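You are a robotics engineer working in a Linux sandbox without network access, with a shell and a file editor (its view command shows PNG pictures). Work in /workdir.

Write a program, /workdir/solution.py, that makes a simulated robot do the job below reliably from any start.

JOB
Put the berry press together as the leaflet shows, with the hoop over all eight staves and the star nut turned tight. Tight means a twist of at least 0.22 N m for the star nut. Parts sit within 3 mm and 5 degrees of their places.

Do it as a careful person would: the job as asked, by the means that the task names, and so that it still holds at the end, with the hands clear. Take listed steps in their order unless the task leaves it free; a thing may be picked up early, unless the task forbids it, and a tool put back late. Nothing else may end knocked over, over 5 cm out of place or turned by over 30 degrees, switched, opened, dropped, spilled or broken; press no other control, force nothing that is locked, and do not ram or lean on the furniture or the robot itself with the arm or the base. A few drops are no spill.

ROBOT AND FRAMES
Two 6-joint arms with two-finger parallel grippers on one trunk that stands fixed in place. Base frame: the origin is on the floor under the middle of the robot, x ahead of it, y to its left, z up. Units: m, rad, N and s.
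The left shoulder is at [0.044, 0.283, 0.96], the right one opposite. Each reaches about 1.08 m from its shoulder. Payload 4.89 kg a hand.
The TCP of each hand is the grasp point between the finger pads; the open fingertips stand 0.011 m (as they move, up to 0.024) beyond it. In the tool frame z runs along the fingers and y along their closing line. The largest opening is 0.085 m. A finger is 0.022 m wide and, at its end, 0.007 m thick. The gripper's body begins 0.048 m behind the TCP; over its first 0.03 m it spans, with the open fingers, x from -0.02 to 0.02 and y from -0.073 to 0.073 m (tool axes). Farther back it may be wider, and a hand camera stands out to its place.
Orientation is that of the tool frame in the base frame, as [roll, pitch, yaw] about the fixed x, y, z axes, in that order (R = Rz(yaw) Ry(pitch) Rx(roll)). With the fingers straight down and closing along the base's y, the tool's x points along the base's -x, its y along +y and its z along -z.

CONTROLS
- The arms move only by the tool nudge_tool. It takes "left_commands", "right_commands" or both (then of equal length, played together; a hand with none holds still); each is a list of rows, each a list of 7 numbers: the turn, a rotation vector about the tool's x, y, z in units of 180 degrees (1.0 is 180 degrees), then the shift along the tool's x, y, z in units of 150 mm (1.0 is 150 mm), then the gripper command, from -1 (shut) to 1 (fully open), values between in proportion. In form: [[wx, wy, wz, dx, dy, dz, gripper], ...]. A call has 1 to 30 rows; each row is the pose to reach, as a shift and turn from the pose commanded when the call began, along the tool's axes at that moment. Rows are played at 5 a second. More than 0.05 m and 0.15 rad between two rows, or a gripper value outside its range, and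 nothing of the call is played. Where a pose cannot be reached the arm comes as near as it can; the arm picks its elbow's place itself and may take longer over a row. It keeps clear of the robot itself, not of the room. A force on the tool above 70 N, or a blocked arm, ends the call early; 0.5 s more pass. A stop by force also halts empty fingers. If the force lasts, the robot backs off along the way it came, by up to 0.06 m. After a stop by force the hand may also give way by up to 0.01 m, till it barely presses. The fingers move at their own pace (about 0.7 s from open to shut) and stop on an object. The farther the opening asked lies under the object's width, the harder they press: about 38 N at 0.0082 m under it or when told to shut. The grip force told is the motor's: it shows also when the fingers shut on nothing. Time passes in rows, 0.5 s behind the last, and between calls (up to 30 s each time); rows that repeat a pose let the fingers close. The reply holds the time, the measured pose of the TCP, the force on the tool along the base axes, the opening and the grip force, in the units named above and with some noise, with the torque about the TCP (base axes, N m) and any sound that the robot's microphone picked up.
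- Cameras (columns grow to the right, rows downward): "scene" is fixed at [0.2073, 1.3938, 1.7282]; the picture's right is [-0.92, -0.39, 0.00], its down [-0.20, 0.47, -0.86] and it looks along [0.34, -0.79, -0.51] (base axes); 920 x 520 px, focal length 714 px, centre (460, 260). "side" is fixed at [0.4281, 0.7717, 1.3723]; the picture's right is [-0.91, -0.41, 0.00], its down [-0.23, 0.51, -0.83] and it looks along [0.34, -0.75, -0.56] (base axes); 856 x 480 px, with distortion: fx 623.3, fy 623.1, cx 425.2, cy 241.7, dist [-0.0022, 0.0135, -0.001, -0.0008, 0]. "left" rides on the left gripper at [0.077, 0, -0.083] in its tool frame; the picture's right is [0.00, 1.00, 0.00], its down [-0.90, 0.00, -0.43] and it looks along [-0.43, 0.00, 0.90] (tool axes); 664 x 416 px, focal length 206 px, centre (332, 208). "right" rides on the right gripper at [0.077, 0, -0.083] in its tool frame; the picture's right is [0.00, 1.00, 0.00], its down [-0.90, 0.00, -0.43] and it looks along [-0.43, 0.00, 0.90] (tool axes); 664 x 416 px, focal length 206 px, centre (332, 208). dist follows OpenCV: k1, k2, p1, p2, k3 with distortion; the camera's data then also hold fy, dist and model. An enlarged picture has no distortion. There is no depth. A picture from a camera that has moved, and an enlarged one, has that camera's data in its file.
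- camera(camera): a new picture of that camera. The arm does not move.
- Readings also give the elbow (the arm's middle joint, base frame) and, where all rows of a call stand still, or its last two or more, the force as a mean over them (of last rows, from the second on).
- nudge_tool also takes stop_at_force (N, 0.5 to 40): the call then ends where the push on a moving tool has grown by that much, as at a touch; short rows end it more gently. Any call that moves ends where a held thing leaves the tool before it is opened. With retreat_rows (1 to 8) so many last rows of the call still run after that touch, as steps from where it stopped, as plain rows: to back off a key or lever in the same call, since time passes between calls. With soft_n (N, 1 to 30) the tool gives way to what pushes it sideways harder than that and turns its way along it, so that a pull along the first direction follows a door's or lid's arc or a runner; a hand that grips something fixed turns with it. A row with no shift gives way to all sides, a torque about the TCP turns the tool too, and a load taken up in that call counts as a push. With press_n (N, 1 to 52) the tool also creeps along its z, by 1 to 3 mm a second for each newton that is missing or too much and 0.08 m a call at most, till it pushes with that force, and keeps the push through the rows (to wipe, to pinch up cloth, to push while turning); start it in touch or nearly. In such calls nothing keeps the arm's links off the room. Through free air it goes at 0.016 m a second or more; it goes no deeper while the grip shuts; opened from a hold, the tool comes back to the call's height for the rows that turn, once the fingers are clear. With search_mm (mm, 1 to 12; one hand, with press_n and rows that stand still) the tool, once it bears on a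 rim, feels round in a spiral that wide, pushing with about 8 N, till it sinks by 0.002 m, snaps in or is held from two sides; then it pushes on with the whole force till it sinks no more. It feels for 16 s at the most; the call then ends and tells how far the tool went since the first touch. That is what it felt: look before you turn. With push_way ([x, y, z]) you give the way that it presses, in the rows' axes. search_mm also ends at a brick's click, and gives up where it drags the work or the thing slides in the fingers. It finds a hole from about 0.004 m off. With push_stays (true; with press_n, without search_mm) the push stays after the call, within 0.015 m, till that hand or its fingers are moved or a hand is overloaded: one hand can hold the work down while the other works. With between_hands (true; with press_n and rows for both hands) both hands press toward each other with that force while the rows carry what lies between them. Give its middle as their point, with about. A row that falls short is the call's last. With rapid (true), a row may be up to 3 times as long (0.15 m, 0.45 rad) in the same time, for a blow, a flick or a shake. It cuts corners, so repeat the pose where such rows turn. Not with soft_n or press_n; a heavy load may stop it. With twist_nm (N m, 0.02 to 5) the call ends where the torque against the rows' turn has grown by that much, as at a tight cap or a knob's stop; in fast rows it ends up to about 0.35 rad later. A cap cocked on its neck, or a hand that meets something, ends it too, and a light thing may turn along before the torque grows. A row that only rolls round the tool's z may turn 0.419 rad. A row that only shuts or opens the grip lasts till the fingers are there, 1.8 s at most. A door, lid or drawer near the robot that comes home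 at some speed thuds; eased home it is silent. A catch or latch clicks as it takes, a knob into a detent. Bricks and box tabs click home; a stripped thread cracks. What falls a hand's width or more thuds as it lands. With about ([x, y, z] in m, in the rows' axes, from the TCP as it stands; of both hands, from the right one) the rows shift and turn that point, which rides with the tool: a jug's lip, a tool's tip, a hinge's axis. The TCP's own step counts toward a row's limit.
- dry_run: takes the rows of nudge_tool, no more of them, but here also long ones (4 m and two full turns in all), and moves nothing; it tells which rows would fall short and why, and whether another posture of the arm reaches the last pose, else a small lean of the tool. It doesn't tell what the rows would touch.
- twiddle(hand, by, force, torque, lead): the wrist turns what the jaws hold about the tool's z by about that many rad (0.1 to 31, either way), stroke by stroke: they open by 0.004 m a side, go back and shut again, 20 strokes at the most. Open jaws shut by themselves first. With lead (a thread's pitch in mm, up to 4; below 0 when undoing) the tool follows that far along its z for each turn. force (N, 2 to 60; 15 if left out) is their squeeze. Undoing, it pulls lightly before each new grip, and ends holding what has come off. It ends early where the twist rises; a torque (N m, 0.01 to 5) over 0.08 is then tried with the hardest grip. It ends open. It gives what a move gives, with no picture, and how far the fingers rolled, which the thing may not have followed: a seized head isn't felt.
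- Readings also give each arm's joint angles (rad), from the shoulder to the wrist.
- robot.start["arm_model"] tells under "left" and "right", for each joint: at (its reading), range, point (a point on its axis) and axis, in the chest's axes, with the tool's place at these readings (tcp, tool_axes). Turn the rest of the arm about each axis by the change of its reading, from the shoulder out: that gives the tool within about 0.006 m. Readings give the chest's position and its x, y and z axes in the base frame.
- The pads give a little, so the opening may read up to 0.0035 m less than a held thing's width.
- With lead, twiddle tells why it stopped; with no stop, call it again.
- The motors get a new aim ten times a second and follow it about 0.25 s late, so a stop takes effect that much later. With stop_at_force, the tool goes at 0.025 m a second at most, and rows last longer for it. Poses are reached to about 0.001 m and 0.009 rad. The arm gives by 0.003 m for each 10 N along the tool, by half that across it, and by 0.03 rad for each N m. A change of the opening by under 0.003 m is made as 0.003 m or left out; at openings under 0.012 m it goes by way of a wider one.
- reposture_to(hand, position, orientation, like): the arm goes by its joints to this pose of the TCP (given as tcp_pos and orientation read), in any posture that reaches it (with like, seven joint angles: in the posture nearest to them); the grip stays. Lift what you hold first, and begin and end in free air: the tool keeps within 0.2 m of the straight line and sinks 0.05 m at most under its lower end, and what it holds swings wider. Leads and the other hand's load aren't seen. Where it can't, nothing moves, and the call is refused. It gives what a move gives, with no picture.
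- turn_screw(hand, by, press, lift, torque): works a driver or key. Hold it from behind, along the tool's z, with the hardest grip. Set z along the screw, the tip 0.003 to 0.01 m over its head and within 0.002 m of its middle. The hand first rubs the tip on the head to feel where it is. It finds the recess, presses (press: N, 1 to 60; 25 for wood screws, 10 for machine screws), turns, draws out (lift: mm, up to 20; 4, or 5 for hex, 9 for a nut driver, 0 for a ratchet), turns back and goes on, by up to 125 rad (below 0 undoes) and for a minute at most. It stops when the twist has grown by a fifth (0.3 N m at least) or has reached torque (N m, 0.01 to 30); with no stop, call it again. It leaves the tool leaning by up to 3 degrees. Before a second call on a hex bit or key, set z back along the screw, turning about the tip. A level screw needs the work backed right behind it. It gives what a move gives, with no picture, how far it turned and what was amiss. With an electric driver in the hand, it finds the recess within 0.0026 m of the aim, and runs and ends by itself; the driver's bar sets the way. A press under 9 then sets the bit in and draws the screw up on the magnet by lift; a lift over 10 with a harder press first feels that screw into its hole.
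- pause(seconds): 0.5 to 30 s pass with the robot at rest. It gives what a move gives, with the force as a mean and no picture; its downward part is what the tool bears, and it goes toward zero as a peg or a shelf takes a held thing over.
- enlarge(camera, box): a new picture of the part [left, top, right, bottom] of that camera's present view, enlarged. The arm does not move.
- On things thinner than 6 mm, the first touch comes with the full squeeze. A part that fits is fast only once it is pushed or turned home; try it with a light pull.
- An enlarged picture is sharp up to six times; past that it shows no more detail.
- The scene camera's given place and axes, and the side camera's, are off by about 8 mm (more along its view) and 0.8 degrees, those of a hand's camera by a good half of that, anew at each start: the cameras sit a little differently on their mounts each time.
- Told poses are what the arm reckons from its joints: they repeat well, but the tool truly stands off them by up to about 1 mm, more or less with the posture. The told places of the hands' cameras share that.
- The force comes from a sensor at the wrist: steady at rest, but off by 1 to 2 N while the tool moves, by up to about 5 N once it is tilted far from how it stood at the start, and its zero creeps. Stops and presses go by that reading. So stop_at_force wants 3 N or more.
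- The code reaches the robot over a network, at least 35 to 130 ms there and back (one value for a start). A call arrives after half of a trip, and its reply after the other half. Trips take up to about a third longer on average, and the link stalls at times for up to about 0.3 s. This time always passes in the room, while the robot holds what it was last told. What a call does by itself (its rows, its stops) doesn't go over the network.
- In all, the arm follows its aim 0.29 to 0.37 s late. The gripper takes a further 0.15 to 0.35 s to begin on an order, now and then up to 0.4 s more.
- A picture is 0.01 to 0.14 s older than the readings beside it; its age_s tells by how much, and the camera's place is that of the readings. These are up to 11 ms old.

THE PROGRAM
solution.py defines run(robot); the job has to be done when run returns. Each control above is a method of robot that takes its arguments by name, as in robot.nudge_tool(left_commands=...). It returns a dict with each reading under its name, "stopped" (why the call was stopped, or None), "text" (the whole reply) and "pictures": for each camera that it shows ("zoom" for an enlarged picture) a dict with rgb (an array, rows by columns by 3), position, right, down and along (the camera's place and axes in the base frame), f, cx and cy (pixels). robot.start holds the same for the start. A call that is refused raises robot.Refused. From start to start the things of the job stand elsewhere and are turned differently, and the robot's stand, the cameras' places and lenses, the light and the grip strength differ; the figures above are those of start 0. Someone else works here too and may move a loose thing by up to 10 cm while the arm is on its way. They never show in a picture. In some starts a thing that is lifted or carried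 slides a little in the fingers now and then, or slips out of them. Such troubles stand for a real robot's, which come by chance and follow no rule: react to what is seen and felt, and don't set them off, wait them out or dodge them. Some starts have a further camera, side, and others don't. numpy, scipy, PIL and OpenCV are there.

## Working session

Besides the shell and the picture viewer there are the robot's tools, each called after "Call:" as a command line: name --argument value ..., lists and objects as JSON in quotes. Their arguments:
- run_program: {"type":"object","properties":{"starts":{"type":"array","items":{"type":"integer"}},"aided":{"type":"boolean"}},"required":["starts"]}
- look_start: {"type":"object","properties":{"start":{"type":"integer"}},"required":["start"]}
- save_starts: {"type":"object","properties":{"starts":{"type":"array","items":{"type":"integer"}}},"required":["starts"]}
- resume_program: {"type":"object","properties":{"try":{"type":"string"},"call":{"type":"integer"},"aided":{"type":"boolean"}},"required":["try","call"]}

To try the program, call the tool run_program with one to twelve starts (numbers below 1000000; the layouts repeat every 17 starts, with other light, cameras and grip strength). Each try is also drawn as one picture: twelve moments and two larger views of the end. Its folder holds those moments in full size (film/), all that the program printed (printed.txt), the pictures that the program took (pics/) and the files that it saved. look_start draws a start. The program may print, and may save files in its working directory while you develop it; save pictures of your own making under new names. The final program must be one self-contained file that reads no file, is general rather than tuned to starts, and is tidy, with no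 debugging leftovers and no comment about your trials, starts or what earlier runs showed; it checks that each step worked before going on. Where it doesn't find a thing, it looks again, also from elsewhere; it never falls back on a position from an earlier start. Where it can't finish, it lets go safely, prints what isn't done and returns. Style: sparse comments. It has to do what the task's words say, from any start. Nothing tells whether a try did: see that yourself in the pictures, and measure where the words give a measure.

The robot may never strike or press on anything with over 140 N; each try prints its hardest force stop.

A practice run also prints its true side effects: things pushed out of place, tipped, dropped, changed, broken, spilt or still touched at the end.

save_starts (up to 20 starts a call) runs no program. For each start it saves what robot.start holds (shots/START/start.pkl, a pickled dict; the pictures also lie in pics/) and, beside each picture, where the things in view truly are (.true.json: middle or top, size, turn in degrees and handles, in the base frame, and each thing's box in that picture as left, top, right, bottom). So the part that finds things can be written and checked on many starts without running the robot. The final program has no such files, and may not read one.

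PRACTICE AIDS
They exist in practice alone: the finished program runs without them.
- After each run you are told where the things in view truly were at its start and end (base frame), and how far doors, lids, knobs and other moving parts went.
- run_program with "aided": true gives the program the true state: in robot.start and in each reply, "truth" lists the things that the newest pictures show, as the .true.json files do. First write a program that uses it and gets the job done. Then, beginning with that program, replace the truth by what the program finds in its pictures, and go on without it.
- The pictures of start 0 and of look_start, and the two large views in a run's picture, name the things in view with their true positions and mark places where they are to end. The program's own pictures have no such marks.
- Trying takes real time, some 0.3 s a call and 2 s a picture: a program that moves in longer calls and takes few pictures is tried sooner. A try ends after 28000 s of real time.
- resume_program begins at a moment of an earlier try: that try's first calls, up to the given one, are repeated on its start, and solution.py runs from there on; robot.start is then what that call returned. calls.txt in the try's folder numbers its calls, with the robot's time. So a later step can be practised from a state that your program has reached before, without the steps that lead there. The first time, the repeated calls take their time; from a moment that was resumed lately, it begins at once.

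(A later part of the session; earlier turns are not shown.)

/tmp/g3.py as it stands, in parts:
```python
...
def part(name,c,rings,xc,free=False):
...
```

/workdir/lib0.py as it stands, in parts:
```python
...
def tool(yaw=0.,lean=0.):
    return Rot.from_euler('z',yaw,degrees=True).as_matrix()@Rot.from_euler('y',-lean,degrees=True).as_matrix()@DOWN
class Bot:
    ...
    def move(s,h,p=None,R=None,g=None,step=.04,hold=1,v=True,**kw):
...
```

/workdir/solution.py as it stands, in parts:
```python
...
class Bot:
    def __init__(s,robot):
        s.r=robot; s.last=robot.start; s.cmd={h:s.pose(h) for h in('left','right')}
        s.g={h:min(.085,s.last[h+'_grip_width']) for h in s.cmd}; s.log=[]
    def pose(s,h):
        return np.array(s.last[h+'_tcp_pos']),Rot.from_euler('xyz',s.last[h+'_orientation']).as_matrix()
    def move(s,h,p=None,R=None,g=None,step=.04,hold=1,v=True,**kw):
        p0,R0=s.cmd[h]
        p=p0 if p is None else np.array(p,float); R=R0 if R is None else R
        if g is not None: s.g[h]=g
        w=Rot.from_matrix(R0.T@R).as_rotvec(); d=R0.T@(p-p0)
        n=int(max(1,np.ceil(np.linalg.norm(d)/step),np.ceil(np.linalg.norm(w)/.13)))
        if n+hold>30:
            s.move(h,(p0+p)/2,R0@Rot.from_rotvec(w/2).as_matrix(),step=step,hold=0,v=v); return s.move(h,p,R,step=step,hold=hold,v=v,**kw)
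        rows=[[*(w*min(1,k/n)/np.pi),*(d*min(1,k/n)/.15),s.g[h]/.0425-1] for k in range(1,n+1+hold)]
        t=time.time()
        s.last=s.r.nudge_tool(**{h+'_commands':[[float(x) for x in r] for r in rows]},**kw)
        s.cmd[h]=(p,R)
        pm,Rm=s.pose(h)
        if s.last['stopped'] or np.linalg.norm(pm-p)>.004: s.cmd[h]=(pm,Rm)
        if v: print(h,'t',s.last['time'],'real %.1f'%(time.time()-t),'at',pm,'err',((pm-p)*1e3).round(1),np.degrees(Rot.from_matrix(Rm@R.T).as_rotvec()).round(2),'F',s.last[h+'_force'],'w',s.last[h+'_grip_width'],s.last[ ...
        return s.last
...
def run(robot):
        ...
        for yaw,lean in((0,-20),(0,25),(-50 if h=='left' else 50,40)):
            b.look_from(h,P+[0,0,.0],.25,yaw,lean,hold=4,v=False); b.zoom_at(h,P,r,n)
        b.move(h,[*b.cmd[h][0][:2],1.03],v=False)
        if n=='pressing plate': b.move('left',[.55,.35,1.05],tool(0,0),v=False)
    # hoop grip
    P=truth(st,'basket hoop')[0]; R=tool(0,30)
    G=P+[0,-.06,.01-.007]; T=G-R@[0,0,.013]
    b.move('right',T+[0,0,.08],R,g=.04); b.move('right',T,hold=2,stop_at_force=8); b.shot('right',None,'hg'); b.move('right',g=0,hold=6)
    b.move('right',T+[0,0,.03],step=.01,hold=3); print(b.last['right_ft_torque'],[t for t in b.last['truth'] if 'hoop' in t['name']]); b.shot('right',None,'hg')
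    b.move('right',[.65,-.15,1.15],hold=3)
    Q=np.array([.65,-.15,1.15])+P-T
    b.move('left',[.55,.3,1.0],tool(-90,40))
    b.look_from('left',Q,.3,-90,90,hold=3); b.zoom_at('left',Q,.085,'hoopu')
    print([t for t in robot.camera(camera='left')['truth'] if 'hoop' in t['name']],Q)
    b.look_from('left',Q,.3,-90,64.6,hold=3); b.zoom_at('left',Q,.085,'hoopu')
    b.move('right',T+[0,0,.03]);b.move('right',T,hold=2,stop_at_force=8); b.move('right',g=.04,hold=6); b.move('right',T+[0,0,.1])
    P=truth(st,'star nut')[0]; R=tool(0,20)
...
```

View /tmp/a.png

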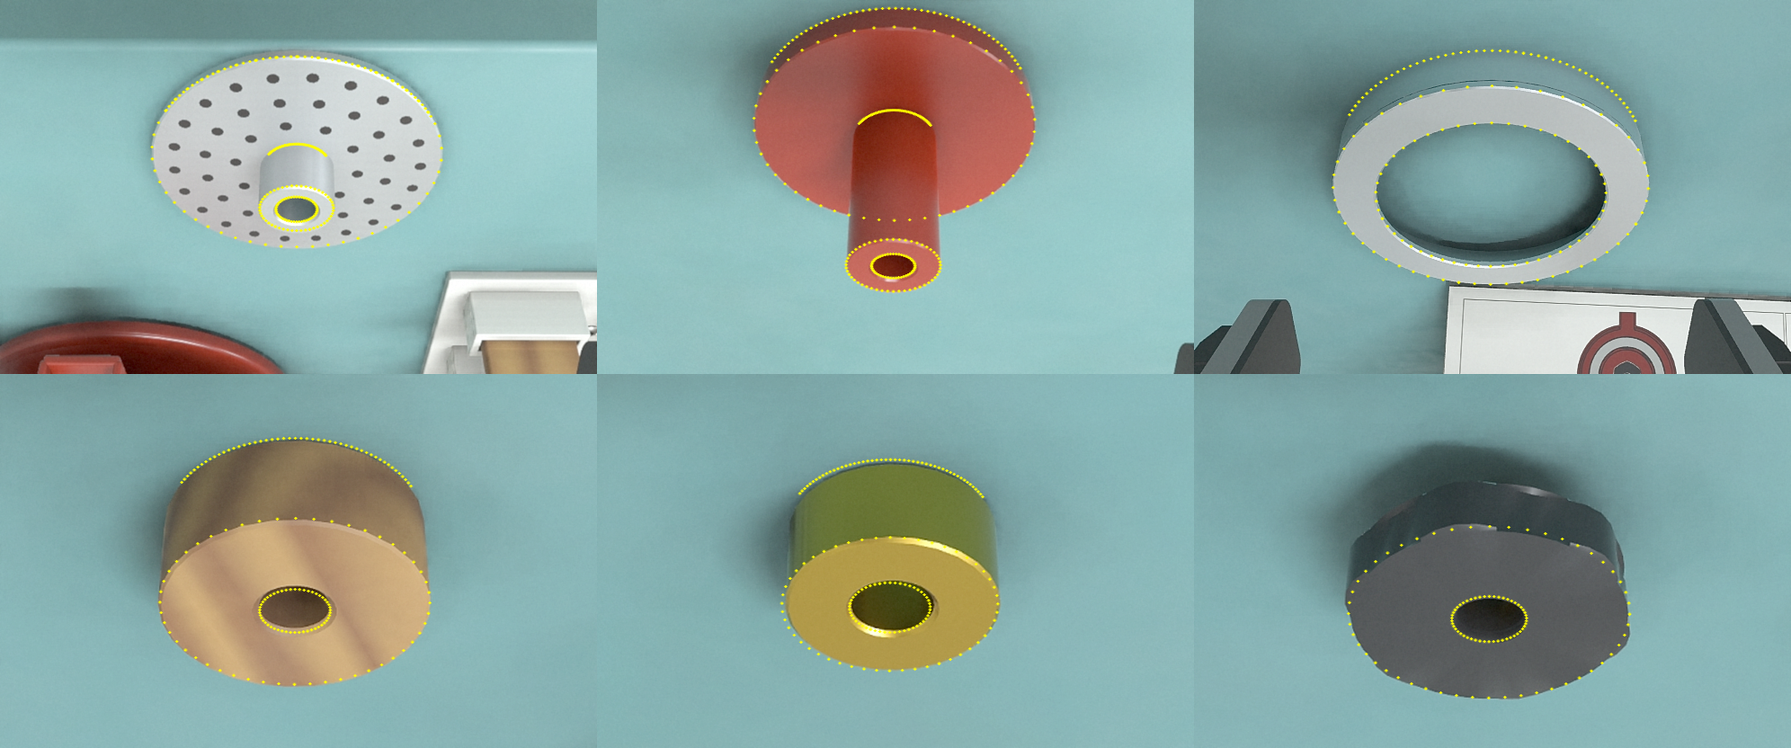

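```bash
cd /workdir; cat > t1.py <<'E'
def run(robot):
    b=Bot(robot)
    P=np.array([.72,.05,1.0]); R=tool(-60,30)
    b.move('left',P,R,hold=3)
    print(robot.camera(camera='left').keys()); print(robot.enlarge(camera='left',box=[0,0,100,100]).keys())
    for k in range(1,7): b.move('left',P+[.0003*k,0,0],hold=1)
    for k in range(1,5): b.move('left',P+[.0018,-.0003*k,0],hold=1)
    for k in range(1,5): b.move('left',P+[.0018,-.0012,-.005*k],hold=1)
    for k in range(1,4): b.move('left',P+[.0018,-.0012,-.02+.005*k],hold=1)
    for k in range(1,3): b.move('left',P+[.0018,-.0012,-.005-.01*k],hold=1,stop_at_force=4)
    for k in range(3): b.move('left',hold=8)
E
cat lib0.py t1.py > solution.py
cat > /tmp/c.py <<'E'
import pickle,json,glob,numpy as np,os,cv2
import collections
D=collections.defaultdict(list)
off={'drain plate':(.03,.743),'basket hoop':(.06,.76),'pressing plate':(.032,.75),'oak block':(.016,.76),'thrust collar':(.012,.756),'star nut':(.016,.764)}
for s in os.listdir('shots'):
    st=pickle.load(open(f'shots/{s}/start.pkl','rb'))
    for h in('left','right'):
        p=st['pictures'][h]; im=cv2.GaussianBlur(p['rgb'].astype(np.float32),(0,0),.7)+4; l=np.log(im)
        a=l[...,0]-l[...,1]; b=l[...,2]-l[...,1]
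        m=(a<-.2)&(abs(b)<.3)&(im[...,1]>40)
        t=np.array([np.median(a[m]),np.median(b[m]),np.median(l[...,1][m])]); D['table'].append(t)
        D['table spread'].append([np.percentile(a[m],95)-t[0],np.percentile(a[m],5)-t[0],np.percentile(l[...,1][m],3)-t[2]])
        for th in json.load(open(f'shots/{s}/pics/000_{h}.true.json'))['things']:
            if th['name'] not in off: continue
            r,z=off[th['name']]; an=np.arange(16)*np.pi/8
            X=np.c_[th['centre'][0]+r*np.cos(an),th['centre'][1]+r*np.sin(an),an*0+z]-p['position']
            u=(X@p['right']/(X@p['along'])*p['f']+332).astype(int); v=(X@p['down']/(X@p['along'])*p['f']+208).astype(int)
            if u.min()<0 or u.max()>660 or v.min()<0 or v.max()>(300 if abs(u.mean()-332)<50 else 245): continue
            D[th['name']].append(np.array([np.median(a[v,u]),np.median(b[v,u])-t[1],np.median(l[v,u,1])-t[2],np.median(a[v,u])-t[0]]))
np.set_printoptions(precision=2,suppress=True)
for k,v in D.items(): print(k,len(v),*np.percentile(v,[0,10,50,90,100],axis=0).T)
E
python3 /tmp/c.py
```

```text
table 74 [-0.46 -0.38 -0.34 -0.3  -0.26] [-0.09 -0.07 -0.01  0.04  0.1 ] [4.42 4.63 4.83 4.98 5.11]
table spread 74 [0.04 0.04 0.06 0.08 0.11] [-0.04 -0.03 -0.03 -0.02 -0.02] [-0.67 -0.38 -0.32 -0.28 -0.25]
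drain plate 54 [-0.12 -0.05 -0.01  0.03  0.05] [-0.03 -0.    0.01  0.02  0.05] [-0.05  0.1   0.26  0.44  0.6 ] [0.31 0.33 0.33 0.34 0.35]
pressing plate 19 [0.76 0.85 0.95 1.08 1.1 ] [-0.23 -0.21 -0.17 -0.14 -0.12] [-1.18 -1.12 -1.06 -0.95 -0.88] [1.14 1.21 1.32 1.39 1.41]
basket hoop 29 [-0.09 -0.06 -0.01  0.02  0.04] [-0.01 -0.01 -0.    0.01  0.03] [0.03 0.14 0.23 0.33 0.55] [0.3  0.31 0.32 0.34 0.34]
oak block 108 [-0.15  0.24  0.3   0.35  0.39] [-0.42 -0.4  -0.38 -0.33 -0.06] [-0.93 -0.37 -0.18 -0.07  0.04] [0.14 0.62 0.65 0.66 0.68]
thrust collar 46 [-0.21 -0.02  0.2   0.25  0.29] [-1.01 -0.97 -0.83 -0.35 -0.04] [-0.49 -0.28 -0.22 -0.08  0.11] [0.13 0.34 0.55 0.58 0.59]
star nut 37 [-0.14 -0.06  0.    0.04  0.08] [-0.02 -0.    0.01  0.02  0.02] [-1.14 -1.1  -0.93 -0.84 -0.62] [0.27 0.32 0.33 0.35 0.36]
```

Call:
run_program --starts '[0]' --aided true

```text
start 0: the program ran to its end; ended at 33 s after 25 calls; force stops 0; side effects: none; picture: runs/007_start0/film.png
truly, at the start (base frame, m): oak stave middle [0.667, 0.29, 0.79], turned -90.0 degrees; oak stave middle [0.713, 0.29, 0.79], turned -90.0 degrees; oak stave middle [0.759, 0.29, 0.79], turned -90.0 degrees; oak stave middle [0.805, 0.29, 0.79], turned -90.0 degrees; oak stave middle [0.667, 0.22, 0.79], turned -90.0 degrees; oak stave middle [0.713, 0.22, 0.79], turned -90.0 degrees; oak stave middle [0.759, 0.22, 0.79], turned -90.0 degrees; oak stave middle [0.805, 0.22, 0.79], turned -90.0 degrees; drain plate middle [0.584, 0.129, 0.751], turned 10.0 degrees; basket hoop middle [0.857, -0.194, 0.75], turned -98.0 degrees; pressing plate middle [0.903, 0.385, 0.771], turned -136.0 degrees; oak block middle [0.669, -0.128, 0.75], turned 21.0 degrees; oak block middle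 [0.665, -0.426, 0.75], turned 178.0 degrees; thrust collar middle [0.764, -0.408, 0.748], turned 79.0 degrees; star nut middle [0.652, -0.251, 0.752], turned -138.0 degrees; press pan middle [0.755, 0.05, 0.839], turned -90.0 degrees
truly, at the end (base frame, m): oak stave middle [0.667, 0.29, 0.79], turned -90.0 degrees; oak stave middle [0.713, 0.29, 0.79], turned -90.0 degrees; oak stave middle [0.759, 0.29, 0.79], turned -90.0 degrees; oak stave middle [0.805, 0.29, 0.79], turned -90.0 degrees; oak stave middle [0.667, 0.22, 0.79], turned -90.0 degrees; oak stave middle [0.713, 0.22, 0.79], turned -90.0 degrees; oak stave middle [0.759, 0.22, 0.79], turned -90.0 degrees; oak stave middle [0.805, 0.22, 0.79], turned -90.0 degrees; drain plate middle [0.584, 0.129, 0.751], turned 10.0 degrees; basket hoop middle [0.857, -0.194, 0.75], turned -98.0 degrees; pressing plate middle [0.903, 0.385, 0.771], turned -136.0 degrees; oak block middle [0.669, -0.128, 0.75], turned 21.0 degrees; oak block middle [0.665, -0.426, 0.75], turned 178.0 degrees; thrust collar middle [0.764, -0.408, 0.748], turned 79.0 degrees; star nut middle [0.652, -0.251, 0.752], turned -138.0 degrees; press pan middle [0.755, 0.05, 0.839], turned -90.0 degrees
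06  0.06  0.16] F [-0.7, -0.7, 0.4] w 0.0851 0.0 None []
left t 7.9 real 0.6 at [0.7215 0.0504 0.9996] err [ 0.3  0.4 -0.4] [-0.06  0.06  0.16] F [-0.8, -0.7, 0.0] w 0.0851 0.1 None []
left t 9.0 real 0.6 at [0.7215 0.0504 0.9996] err [ 0.   0.4 -0.4] [-0.06  0.06  0.16] F [-0.7, -0.3, 0.3] w 0.0851 0.1 None []
left t 10.2 real 0.6 at [0.7224 0.0504 0.9997] err [ 0.6  0.4 -0.3] [-0.06  0.06  0.16] F [-0.9, -0.4, 0.4] w 0.0851 0.0 None []
left t 11.3 real 0.6 at [0.7224 0.0504 0.9997] err [ 0.6  0.7 -0.3] [-0.06  0.06  0.16] F [-1.1, -0.3, 0.1] w 0.0851 0.0 None []
left t 12.4 real 1.1 at [0.7218 0.0491 0.9997] err [ 0.  -0.3 -0.3] [-0.06  0.06  0.16] F [-0.9, 0.0, 0.3] w 0.0851 0.0 None []
left t 13.6 real 0.5 at [0.7218 0.0492 0.9997] err [ 0.   0.1 -0.3] [-0.06  0.06  0.16] F [-0.6, -0.4, 0.0] w 0.0851 0.1 None []
left t 14.7 real 0.5 at [0.7218 0.0492 0.9997] err [ 0.   0.4 -0.3] [-0.06  0.06  0.16] F [-0.7, -0.5, 0.2] w 0.0851 0.0 None []
left t 15.8 real 0.5 at [0.7218 0.0493 0.9945] err [ 0.   0.5 -0.5] [-0.06  0.06  0.16] F [-0.5, -0.4, 0.3] w 0.0851 0.0 None []
left t 17.0 real 0.5 at [0.7218 0.0494 0.9898] err [ 0.   0.6 -0.2] [-0.01 -0.04  0.22] F [-0.5, -0.2, 0.0] w 0.0851 0.0 None []
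left t 18.1 real 1.1 at [0.7219 0.0492 0.9849] err [ 0.1  0.4 -0.1] [-0.06  0.06  0.16] F [-0.7, -0.4, 0.1] w 0.0851 0.0 None []
left t 19.2 real 0.5 at [0.7218 0.0493 0.9797] err [ 0.   0.5 -0.3] [-0.06  0.06  0.16] F [-0.9, -0.3, 0.6] w 0.0851 0.1 None []
left t 20.4 real 0.6 at [0.7221 0.0493 0.985 ] err [0.3 0.5 0. ] [-0.01 -0.04  0.22] F [-0.7, -0.2, 0.0] w 0.0851 0.0 None []
left t 21.5 real 0.5 at [0.7216 0.0493 0.9902] err [-0.2  0.5  0.2] [-0.06  0.06  0.16] F [-0.2, -0.1, 0.0] w 0.0851 0.1 None []
left t 22.6 real 0.5 at [0.7217 0.0493 0.9951] err [-0.1  0.5  0.1] [-0.06  0.06  0.16] F [-0.9, -0.5, -0.4] w 0.0851 0.1 None []
left t 23.9 real 1.1 at [0.7218 0.0493 0.9849] err [ 0.   0.5 -0.1] [-0.06  0.06  0.16] F [-1.0, -0.4, 0.7] w 0.0851 0.1 None []
left t 25.3 real 0.7 at [0.7217 0.0494 0.9742] err [-0.1  0.6 -0.8] [-0.06  0.06  0.16] F [-0.4, 0.1, 0.8] w 0.0851 0.2 None []
left t 27.8 real 1.0 at [0.7217 0.0494 0.9744] err [-0.1  0.6 -0.6] [-0.06  0.06  0.16] F [-0.4, 0.1, 0.5] w 0.0851 0.1 None []
left t 30.3 real 1.8 at [0.7217 0.0494 0.9744] err [-0.1  0.6 -0.6] [-0.06  0.06  0.16] F [-0.5, 0.3, 1.0] w 0.0851 0.1 None []
left t 32.9 real 1.1 at [0.7217 0.0494 0.9744] err [-0.1  0.6 -0.6] [-0.06  0.06  0.16] F [-0.7, -0.1, 0.5] w 0.0851 0.0 None []
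```

```bash
cd /workdir; cut -c1-260 runs/007*/printed.txt | head -12
```

```text
left t 3.1 real 2.2 at [0.7204 0.0507 0.9998] err [ 0.4  0.7 -0.2] [-0.06  0.06  0.16] F [-0.8, -0.1, 0.5] w 0.0851 0.2 None []
dict_keys(['stopped', 'text', 'taken', 'truth', 'pictures'])
dict_keys(['stopped', 'text', '4.16 times; it has an f, cx and cy of its own', 'truth', 'pictures'])
left t 4.5 real 0.6 at [0.7203 0.0507 0.9998] err [ 0.   0.7 -0.2] [-0.06  0.06  0.16] F [-0.9, -0.7, 0.6] w 0.0851 0.0 None []
left t 5.6 real 0.6 at [0.7203 0.0507 0.9998] err [-0.3  0.7 -0.2] [-0.06  0.06  0.16] F [-1.0, -0.3, 0.6] w 0.0851 0.0 None []
left t 6.8 real 1.2 at [0.7215 0.0503 0.9996] err [ 0.6  0.3 -0.4] [-0.06  0.06  0.16] F [-0.7, -0.7, 0.4] w 0.0851 0.0 None []
left t 7.9 real 0.6 at [0.7215 0.0504 0.9996] err [ 0.3  0.4 -0.4] [-0.06  0.06  0.16] F [-0.8, -0.7, 0.0] w 0.0851 0.1 None []
left t 9.0 real 0.6 at [0.7215 0.0504 0.9996] err [ 0.   0.4 -0.4] [-0.06  0.06  0.16] F [-0.7, -0.3, 0.3] w 0.0851 0.1 None []
left t 10.2 real 0.6 at [0.7224 0.0504 0.9997] err [ 0.6  0.4 -0.3] [-0.06  0.06  0.16] F [-0.9, -0.4, 0.4] w 0.0851 0.0 None []
left t 11.3 real 0.6 at [0.7224 0.0504 0.9997] err [ 0.6  0.7 -0.3] [-0.06  0.06  0.16] F [-1.1, -0.3, 0.1] w 0.0851 0.0 None []
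left t 12.4 real 1.1 at [0.7218 0.0491 0.9997] err [ 0.  -0.3 -0.3] [-0.06  0.06  0.16] F [-0.9, 0.0, 0.3] w 0.0851 0.0 None []
left t 13.6 real 0.5 at [0.7218 0.0492 0.9997] err [ 0.   0.1 -0.3] [-0.06  0.06  0.16] F [-0.6, -0.4, 0.0] w 0.0851 0.1 None []
```

```bash
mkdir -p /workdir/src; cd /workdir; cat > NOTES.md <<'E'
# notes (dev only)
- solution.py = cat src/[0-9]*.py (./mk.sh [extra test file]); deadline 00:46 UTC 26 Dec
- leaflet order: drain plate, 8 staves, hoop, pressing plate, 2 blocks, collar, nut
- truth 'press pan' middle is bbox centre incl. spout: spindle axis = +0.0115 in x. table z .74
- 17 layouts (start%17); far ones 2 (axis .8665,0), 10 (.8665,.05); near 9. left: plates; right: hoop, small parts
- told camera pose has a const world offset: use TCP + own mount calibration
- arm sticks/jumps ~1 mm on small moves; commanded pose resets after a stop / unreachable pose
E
cat > mk.sh <<'E'
#!/bin/bash
cd /workdir; cat src/[0-9]*.py "$@" > solution.py; python3 -c "import ast;ast.parse(open('solution.py').read())"
E
chmod +x mk.sh
cat > src/1_geo.py <<'E'
"""Assemble the berry press in the leaflet's order.

The hand cameras find the parts by colour and size, and measure them by fitting
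edge models. The hands lean, so that the spindle passes beside the gripper and
every part can be carried down to its seat.
"""
import itertools
from collections import namedtuple

import cv2
import numpy as np
from scipy.spatial.transform import Rotation

MM = 1e-3
DEG = np.pi / 180
UP = np.array([0.0, 0.0, 1.0])
DOWN_AXES = np.diag([-1.0, 1.0, -1.0])
OPEN = 0.085


class Trouble(Exception):
    """A step could not be done."""


# ------------------------------------------------------------------ geometry

def turn(vector):
    return Rotation.from_rotvec(vector).as_matrix()


def rotvec(matrix):
    return Rotation.from_matrix(matrix).as_rotvec()


def wrap(angle, period=2 * np.pi):
    return (angle + period / 2) % period - period / 2


def heading(angle):
    return np.array([np.cos(angle), np.sin(angle), 0.0])


def norm(vector):
    return float(np.linalg.norm(vector))


class Frame:
    """A rigid pose: origin p and axes R."""

    def __init__(self, p, R=np.eye(3)):
        self.p, self.R = np.array(p, float), np.array(R, float)

    def __mul__(self, other):
        return Frame(self.out(other.p), self.R @ other.R)

    def inverse(self):
        return Frame(-self.p @ self.R, self.R.T)

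    def out(self, points):
        return np.asarray(points) @ self.R.T + self.p

    def into(self, points):
        return (np.asarray(points) - self.p) @ self.R

    def moved(self, shift):
        return Frame(self.p + shift, self.R)

    def turned(self, vector, about):
        R = turn(vector)
        return Frame(about + R @ (self.p - about), R @ self.R)

    @property
    def yaw(self):
        return float(np.arctan2(self.R[1, 0], self.R[0, 0]))

    @property
    def tilt(self):
        return float(np.arccos(np.clip(self.R[2, 2], -1, 1)))


def upright(p, yaw=0.0):
    return Frame(p, turn(UP * yaw))


def tool_axes(yaw, lean, roll=0.0):
    """Fingers down, then leant to point towards yaw, with the camera on the low side."""
    angles = np.stack(np.broadcast_arrays(yaw, -np.asarray(lean), roll), -1)
    return Rotation.from_euler('ZYX', angles).as_matrix() @ DOWN_AXES


# ------------------------------------------------------------------ the gripper

CAMERA = Frame([0.077, 0, -0.083], Rotation.from_matrix(
    [[0, -0.9023, -0.4311], [1, 0, 0], [0, -0.4311, 0.9023]]).as_matrix())


def fingertip(width):
    """How far the fingertips stand beyond the TCP at this opening."""
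    return np.sqrt(0.057 ** 2 - (width / 2 - 0.006) ** 2) - 0.0332


def pinch(point, yaw, lean, width):
    """The tool pose that has the point between the pads, 10 mm from their tips."""
    R = tool_axes(yaw, lean)
    return Frame(point - R[:, 2] * (fingertip(width) - 0.010), R)


def gripper_boxes(width):
    """Boxes (low corner, high corner) that hide things from the hand's own camera."""
    y, z = width / 2, fingertip(width)
    half = [([-0.012, y - 0.0005, z - 0.04], [0.012, y + 0.0085, z + 0.001]),
            ([-0.009, y, z - 0.04], [0.009, y + 0.016, z - 0.005]),
            ([-0.02, y - 0.002, z - 0.065], [0.02, y + 0.04, z - 0.033]),
            ([-0.021, 0, -0.11], [0.021, 0.078, z - 0.06])]
    mirror = [([a[0], -b[1], a[2]], [b[0], -a[1], b[2]]) for a, b in half]
    return np.array(half + mirror)


def gripper_balls(width):
    """Balls (x, y, z, radius) that make up the hand, in the tool frame."""
    y, z = width / 2, fingertip(width)
    balls = [(0, 0, d, 0.042) for d in (-0.125, -0.16, -0.2)]
    balls += [(0, 0, -0.2422, 0.06), (0.08, 0, -0.1, 0.022), (0.055, 0, -0.115, 0.012),
              (-0.045, 0, -0.097, 0.018), (-0.045, 0, -0.117, 0.018), (0, 0, -0.07, 0.022)]
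    for side in (-1, 1):
        for x in (-0.005, 0.005):
            balls += [(x, side * (y + 0.006), z - d, 0.007) for d in (0.006, 0.017, 0.028)]
        elbow = np.array([0, side * (y + 0.024), z - 0.053])
        knuckle = np.array([0, side * 0.06, -0.078])
        balls += [(*(elbow + (knuckle - elbow) * t), 0.016) for t in (0, 0.5, 1)]
        balls += [(0, side * (y + 0.008), z - 0.048, 0.018), (0, side * 0.028, -0.075, 0.022)]
    return np.array(balls)


# ------------------------------------------------------------------ obstacles

Block = namedtuple('Block', 'x y top radius half_x half_y yaw', defaults=(0.0, 0.0, 0.0))


def clearance(balls, blocks):
    """The least gap between balls (..., n, 4) and upright blocks with round corners."""
    gap = np.full(balls.shape[:-1], 1.0)
    for b in blocks:
        dx, dy = balls[..., 0] - b.x, balls[..., 1] - b.y
        c, s = np.cos(b.yaw), np.sin(b.yaw)
        flat = np.hypot(np.maximum(abs(c * dx + s * dy) - b.half_x, 0),
                        np.maximum(abs(c * dy - s * dx) - b.half_y, 0)) - b.radius
        gap = np.minimum(gap, np.hypot(np.maximum(flat, 0), np.maximum(balls[..., 2] - b.top, 0)))
    return (gap - balls[..., 3]).min(-1)


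E
cat > src/2_hand.py <<'E'
# ------------------------------------------------------------------ the arms

class Hand:
    """One arm. A waypoint is (x, y, z, yaw, lean, roll), see tool_axes."""

    REACH = 0.8172

    def __init__(self, robot, name):
        self.robot, self.name = robot, name
        self.side = 1 if name == 'left' else -1
        start = robot.start
        self.base = np.add(start['chest position'], start['arm_model'][name]['point'][0])
        self.mount = CAMERA
        self.load = np.zeros((0, 4))
        self.read(start)
        self.aim, self.opening = self.tool, min(self.width, OPEN)
        self.dice = np.random.default_rng(0)

    def read(self, reply):
        value = lambda key: np.array(reply[f'{self.name}_{key}'], float)
        self.tool = Frame(value('tcp_pos'), Rotation.from_euler('xyz', value('orientation')).as_matrix())
        self.force, self.torque = value('force'), value('ft_torque')
        self.width, self.squeeze = float(value('grip_width')), float(value('gripper_force'))
        self.stopped, self.reply = reply['stopped'], reply

    def bearing(self, point):
        """The way in which the arm points when it reaches for the point."""
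        d = np.asarray(point)[:2] - self.base[:2]
        return float(np.arctan2(d[1], d[0]) + self.side * np.arcsin(min(0.134 / norm(d), 1)))

    def waypoint(self, frame):
        yaw, pitch, roll = Rotation.from_matrix(frame.R @ DOWN_AXES).as_euler('ZYX')
        way = self.bearing(frame.out([0, 0, -0.2422]))
        return np.r_[frame.p, way + wrap(yaw - way), -pitch, roll]

    def posture(self, points):
        """For waypoints: spare reach (below 0 if out of bounds), tool axes, balls of the arm."""
        R = tool_axes(*points[:, 3:].T)
        wrist = points[:, :3] - 0.2422 * R[:, :, 2] - self.base
        far = np.maximum(np.hypot(wrist[:, 0], wrist[:, 1]), 0.135)
        way = np.arctan2(wrist[:, 1], wrist[:, 0]) + self.side * np.arcsin(0.134 / far)
        ahead = np.c_[np.cos(way), np.sin(way), 0 * way]
        across = np.cross(UP, ahead)
        link = np.cross(R[:, :, 2], across)
        bend = np.linalg.norm(link, axis=1)
        link /= bend[:, None]
        joint = wrist - 0.0997 * link
        out, up = (joint * ahead).sum(1), joint[:, 2]
        span = np.hypot(out, up)
        spin = np.arctan2((link * R[:, :, 1]).sum(1), -(link * R[:, :, 0]).sum(1))
        within = ((abs(spin) < 168 * DEG) & (abs(points[:, 3] - way + spin) < np.pi)
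                  & (bend > 0.4) & (out > 0.2) & (span > 0.26))
        rise = np.arctan2(up, out) + np.arccos(np.clip((span ** 2 + 0.0268) / (0.85 * span), -1, 1))
        elbow = 0.425 * (np.cos(rise)[:, None] * ahead + np.sin(rise)[:, None] * UP)
        end = joint + self.side * 0.134 * across
        centres = [wrist, joint, (joint + end) / 2, end] + [end + (elbow - end) * t for t in (0.2, 0.4, 0.6)]
        balls = np.stack(centres, 1) + self.base
        balls = np.concatenate([balls, np.full(balls.shape[:2] + (1,), 0.062)], 2)
        return np.where(within, self.REACH - span, -1.0), R, balls

    def room(self, points, blocks, width=None, load=None):
        """For waypoints: spare reach and the gap to the blocks."""
        spare, R, arm = self.posture(points)
        own = np.vstack([gripper_balls(max(self.width, self.opening) if width is None else width),
                         self.load if load is None else load])
        centres = np.einsum('nij,kj->nki', R, own[:, :3]) + points[:, None, :3]
        balls = np.concatenate([centres, np.broadcast_to(own[:, 3:], centres.shape[:2] + (1,))], 2)
        return spare, clearance(np.concatenate([balls, arm], 1), blocks)

    def leeway(self, frames, blocks=(), width=None, load=None):
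        """The least spare reach and gap on the straight ways through these poses."""
        points = np.array([self.waypoint(f) for f in frames])
        points[:, 3] = np.unwrap(points[:, 3])
        spare, gap = self.room(np.vstack([points[:1], subdivide(points, 0.01, 0.1)]), blocks, width, load)
        return spare.min(), gap.min()

    def route(self, goal, blocks):
        """Waypoints to the goal that stay in reach and clear of the blocks, or None."""
        a, b = self.waypoint(self.aim), self.waypoint(goal)
        spare, gap = self.room(np.array([a, b]), blocks)
        if spare[1] < 0.002:
            return None
        least_spare, least_gap = min(0.004, spare.min() - 1e-4), np.minimum(gap - 0.001, 0.015)

        def detours():
            yield []
            for lift in (0.0, 0.02, 0.05, 0.1, 0.17):
                top = max(a[2], b[2]) + lift
                yield [np.r_[a[:2], top, a[3:]], np.r_[b[:2], top, b[3:]]]
            for k in range(400):
                spread = 0.05 + 0.25 * k / 400
                vias = []
                for t in np.sort(self.dice.uniform(-0.3, 1.3, 1 + k % 3).clip(0, 1)):
                    via = a + (b - a) * t
                    via[3] = a[3] + (b[3] - a[3]) * np.clip(t + self.dice.normal(0, 0.3), 0, 1)
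                    via[:3] += spread * (self.dice.normal(0, 0.35, 3) + UP * self.dice.uniform()
                                         - heading(self.bearing(via)) * self.dice.uniform(0, 0.7))
                    vias.append(via)
                yield vias

        for vias in detours():
            path = np.array([a, *vias, b])
            points = subdivide(path, 0.008, 0.06)
            if self.posture(points)[0].min() < least_spare:
                continue
            gap = self.room(points, blocks)[1]
            away = [np.linalg.norm(points[:, :3] - end[:3], axis=1) * 0.2 for end in (a, b)]
            if (gap >= np.minimum(0.015, np.minimum(least_gap[0] + away[0], least_gap[1] + away[1]))).all():
                return path[1:]
        return None

    def send(self, frames, **options):
        rows = [[*(rotvec(self.aim.R.T @ f.R) / np.pi).tolist(), *(self.aim.into(f.p) / 0.15).tolist(),
                 2 * float(self.opening) / OPEN - 1] for f in frames]
        self.read(self.robot.nudge_tool(**{self.name + '_commands': rows}, **options))
        astray = (norm(self.tool.p - frames[-1].p) > 0.006
                  or norm(rotvec(self.tool.R.T @ frames[-1].R)) > 0.06)
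        self.aim = self.tool if self.stopped or astray or 'press_n' in options else frames[-1]
        return not (self.stopped or astray)

    def follow(self, path, step=0.04, swing=0.12, **options):
        """Go through the waypoints; False if the arm stopped on the way."""
        points = subdivide(np.vstack([self.waypoint(self.aim), path]), step, swing)
        frames = [Frame(q[:3], tool_axes(*q[3:])) for q in points]
        frames.append(frames[-1])
        calls = np.array_split(np.arange(len(frames)), -(-len(frames) // min(30, int(2.9 / swing))))
        return all(self.send([frames[k] for k in rows], **options) for rows in calls)

    def line(self, goal, step=0.02, **options):
        return self.follow([self.waypoint(goal)], step, **options)

    def shift(self, vector, step=0.02, **options):
        return self.line(self.aim.moved(vector), step, **options)

    def jaws(self, opening):
        self.opening = min(opening, OPEN)
        self.send([self.aim] * 5)

    def rest(self, seconds=0.6):
        """Take steady readings."""
        self.read(self.robot.pause(seconds=seconds))

    def look(self, around=None):
        """A picture; enlarged to the given points, if there are any."""
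        if around is None:
            return View(self.robot.camera(camera=self.name)['pictures'][self.name], self)
        wide = self.robot.start['pictures'][self.name]
        q = (self.tool * self.mount).into(around)
        uv = q[:, :2] / np.maximum(q[:, 2:], 0.02) * wide['f'] + [wide['cx'], wide['cy']]
        size = np.array(wide['rgb'].shape[1::-1])
        low, high = uv.min(0).clip(0, size), uv.max(0).clip(0, size)
        half = size * np.clip(((high - low + 16) / size).max(), 0.2, 0.95) / 2
        middle = ((low + high) / 2).clip(half, size - half)
        box = [int(v) for v in np.r_[middle - half, middle + half]]
        return View(self.robot.enlarge(camera=self.name, box=box)['pictures']['zoom'], self)


def subdivide(points, step, swing):
    out = []
    for a, b in zip(points, points[1:]):
        count = max(1, int(np.ceil(max(norm(b[:3] - a[:3]) / step, abs(b[3:] - a[3:]).sum() / swing))))
        out += [a + (b - a) * (k + 1) / count for k in range(count)]
    return np.array(out or points)


E
cat > src/3_vision.py <<'E'
# ------------------------------------------------------------------ vision

# An edge sample is a row: point, tangent, inward direction, kind of contrast.
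BRIGHTER, REDDER, ANY = 0, 1, 2
CONTRAST = np.array([[1, 1, 1], [2, -1, -1], [0, 0, 0]], np.float32)


def segment(a, b, inward, contrast, count):
    a, b = np.array(a, float), np.array(b, float)
    t = (np.arange(count)[:, None] + 1) / (count + 1)
    return np.c_[a + (b - a) * t, np.tile(np.r_[(b - a) / norm(b - a), inward, contrast], (count, 1))]


def circle(radius, z, inward, contrast, count=60, first=0.0, last=2 * np.pi):
    angle = np.linspace(first, last, count, endpoint=False)
    c, s, o = np.cos(angle), np.sin(angle), np.zeros(count)
    return np.c_[radius * c, radius * s, o + z, -s, c, o, inward * c, inward * s, o, o + contrast]


def placed(edges, frame):
    return np.c_[frame.out(edges[:, :3]), edges[:, 3:6] @ frame.R.T, edges[:, 6:9] @ frame.R.T, edges[:, 9]]


def corners(centre, half):
    return np.asarray(centre) + np.array(list(itertools.product((-1, 1), repeat=3))) * half


class View:
    """A picture of a hand's camera, with the pose of the hand that took it."""

    def __init__(self, picture, hand):
        self.hand, self.tool, self.width = hand, hand.tool, hand.width
        self.f, self.centre = picture['f'], np.array([picture['cx'], picture['cy']])
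        self.rgb = cv2.GaussianBlur(picture['rgb'].astype(np.float32), (0, 0), 0.7)
        self.size = np.array(self.rgb.shape[1::-1])
        self.classes = None

    @property
    def camera(self):
        return self.tool * self.hand.mount

    def pixels(self, points, camera=None):
        q = (camera or self.camera).into(points)
        return q[..., :2] / np.maximum(q[..., 2:], 1e-3) * self.f + self.centre

    def sample(self, image, uv, outside=cv2.BORDER_REPLICATE):
        uv = (uv - 0.5).clip(-9, 9999).astype(np.float32)
        return cv2.remap(image, uv[..., 0], uv[..., 1], cv2.INTER_LINEAR, borderMode=outside)

    def shows(self, points):
        """Which points are in the picture and not behind the fingers."""
        uv = self.pixels(points)
        eye = self.hand.mount.p
        ray = self.tool.into(points) - eye
        hits = (gripper_boxes(self.width)[:, :, None] - eye) / np.where(abs(ray) < 1e-9, 1e-9, ray)
        enter, leave = hits.min(1).max(2), hits.max(1).min(2)
        hidden = ((enter < leave) & (enter < 1) & (leave > 0)).any(0)
        return (uv > 3).all(1) & (uv < self.size - 3).all(1) & ~hidden

    def colour(self, name):
        """A mask of the pixels of this colour, judged against the table's teal."""
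        if self.classes is None:
            log = np.log(self.rgb + 4)
            a, b, light = log[..., 0] - log[..., 1], log[..., 2] - log[..., 1], log[..., 1]
            teal = (a < -0.19) & (abs(b) < 0.25) & (light > 3.7)
            if teal.mean() > 0.03:
                self.hand.teal = [float(np.median(c[teal])) for c in (a, b, light)]
            a, b, light = (c - t for c, t in zip((a, b, light), self.hand.teal))
            hue, chroma = np.arctan2(b, a - 0.33) / DEG, np.hypot(a - 0.33, b)
            self.classes = {
                'table': (abs(a) < 0.16) & (abs(b) < 0.13),
                'red': (chroma > 0.2) & (hue > -28) & (hue < 25),
                'wood': (chroma > 0.17) & (hue > -64) & (hue <= -28),
                'brass': (chroma > 0.3) & (hue > -125) & (hue <= -64),
                'pale': (chroma < 0.16) & (light > -0.3),
                'black': (chroma < 0.17) & (light <= -0.3)}
        return self.classes[name].astype(np.float32)

    def share(self, name, points):
        """How much of what shows at these points has this colour."""
        points = points[self.shows(points)]
        if len(points) < 3:
            return np.nan
        return float(self.sample(self.colour(name), self.pixels(points)[None]).mean())

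    def edges_near(self, edges, reach):
        """For edge samples: the nearest strong edge, its normal, and a weight."""
        uv = self.pixels(edges[:, :3])
        along = self.pixels(edges[:, :3] + 1e-4 * edges[:, 3:6]) - uv
        along /= np.linalg.norm(along, axis=1)[:, None] + 1e-9
        normal = along[:, ::-1] * [-1, 1]
        normal[((self.pixels(edges[:, :3] + 1e-4 * edges[:, 6:9]) - uv) * normal).sum(1) < 0] *= -1
        steps = np.arange(-reach - 1.5, reach + 1.51, 0.5)
        profile = sum(self.sample(self.rgb, (uv + k * along)[:, None] + steps[:, None] * normal[:, None])
                      for k in (-2, -1, 0, 1, 2)) / 5
        slope, steps = profile[:, 2:] - profile[:, :-2], steps[1:-1]
        kind = edges[:, 9].astype(int)
        edge = np.where((kind == ANY)[:, None], 1.7 * np.linalg.norm(slope, axis=2),
                        (slope * CONTRAST[kind][:, None]).sum(2))
        inner = edge[:, 1:-1]
        peak = (inner >= edge[:, :-2]) & (inner > edge[:, 2:]) & (inner > 5)
        score = peak * np.sqrt(inner.clip(0)) * np.exp(-0.5 * (steps[1:-1] / reach) ** 2)
        row, best = np.arange(len(edges)), score.argmax(1) + 1
        a, b, c = (edge[row, best + k] for k in (-1, 0, 1))
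        offset = steps[best] + (0.25 * (a - c) / np.minimum(a - 2 * b + c, -1e-6)).clip(-0.5, 0.5)
        return uv + offset[:, None] * normal, normal, peak.any(1) * (b / 15).clip(0, 1)


def fit(views, model, frame, doubt, reaches=(3, 2, 1.2, 0.7, 0.5), calibrate=False):
    """Fit model(eye in the thing's frame) -> edges to the views.

    doubt is the prior spread of the shifts and turns along the thing's own axes,
    reaches (mm) how far edges are sought in each round. With calibrate, the camera's
    mount is fitted too. Returns the pose and the share of edges that agree with it.
    """
    hand, first = views[0].hand, frame
    spread = np.r_[doubt, [0.005] * 3 + [0.012] * 3 if calibrate else np.zeros(6)]
    free = np.flatnonzero(spread)
    x = np.zeros(12)
    x[6:] = np.r_[CAMERA.into(hand.mount.p), rotvec(CAMERA.R.T @ hand.mount.R)]

    def poses(x):
        return first * Frame(x[:3], turn(x[3:6])), CAMERA * Frame(x[6:9], turn(x[9:]))

    for reach in reaches:
        matches = []
        for view in views:
            edges = model(frame.into(view.camera.p))
            edges = edges[view.shows(frame.out(edges[:, :3]))]
            if len(edges) >= 12:
                scale = view.f * MM / np.median(view.camera.into(frame.out(edges[:, :3]))[:, 2])
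                found = view.edges_near(placed(edges, frame), max(reach * scale, 2))
                matches.append((view, edges[:, :3], scale, *found))
        if not matches:
            return frame, 0.0

        def misses(x):
            pose, mount = poses(x)
            return np.concatenate([((view.pixels(pose.out(points), view.tool * mount) - uv) * normal).sum(1) / scale
                                   for view, points, scale, uv, normal, _ in matches])

        strength = np.concatenate([m[5] for m in matches])
        for _ in range(5):
            miss = misses(x)
            slopes = np.array([(misses(x + 1e-5 * np.eye(12)[k]) - miss) / 1e-5 for k in free]).T
            weight = strength / (1 + (miss / (reach / 3)) ** 2) / 0.5 ** 2
            x[free] -= np.linalg.solve(slopes.T @ (slopes * weight[:, None]) + np.diag(spread[free] ** -2),
                                       slopes.T @ (weight * miss) + x[free] / spread[free] ** 2)
        frame, mount = poses(x)
        if calibrate:
            hand.mount = mount
    return frame, float(np.mean((abs(misses(x)) < 0.5) & (strength > 0)))


class Chart:
    """A view laid out on level planes, to look for shapes of known size."""

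    def __init__(self, view, centre, half, cell=0.002):
        self.view, self.cell = view, cell
        steps = [c + np.arange(-half, half, cell) for c in centre[:2]]
        self.x, self.y = np.meshgrid(*steps, indexing='ij')
        rows, columns = np.mgrid[0:view.size[1]:4, 0:view.size[0]:4]
        rays = np.stack([(columns - view.centre[0]) / view.f, (rows - view.centre[1]) / view.f,
                         np.ones(rows.shape)], -1)
        free = view.shows(view.camera.out(0.2 * rays.reshape(-1, 3))).reshape(rows.shape)
        self.free = cv2.erode(cv2.resize(free.astype(np.float32), tuple(view.size.tolist())), np.ones((3, 3)))

    def layer(self, colour, z):
        """The colour's mask (or, for None, what the view shows) on the plane at this height."""
        points = np.stack([self.x, self.y, np.full(self.x.shape, z)], -1)
        mask = self.free if colour is None else self.free * self.view.colour(colour)
        steep = np.hypot(self.x - self.view.camera.p[0], self.y - self.view.camera.p[1]) < 2.2 * (
            self.view.camera.p[2] - z)
        return steep * self.view.sample(mask, self.view.pixels(points), cv2.BORDER_CONSTANT)

    def offsets(self, size):
        steps = np.arange(-int(size / self.cell) - 1, int(size / self.cell) + 2) * self.cell
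        return np.meshgrid(steps, steps, indexing='ij')

    def mean(self, layer, shape):
        return cv2.filter2D(layer, -1, (shape / shape.sum()).astype(np.float32), borderType=cv2.BORDER_CONSTANT)

    def ring(self, layer, inner, outer):
        radius = np.hypot(*self.offsets(outer))
        return self.mean(layer, (radius >= inner) & (radius <= outer))

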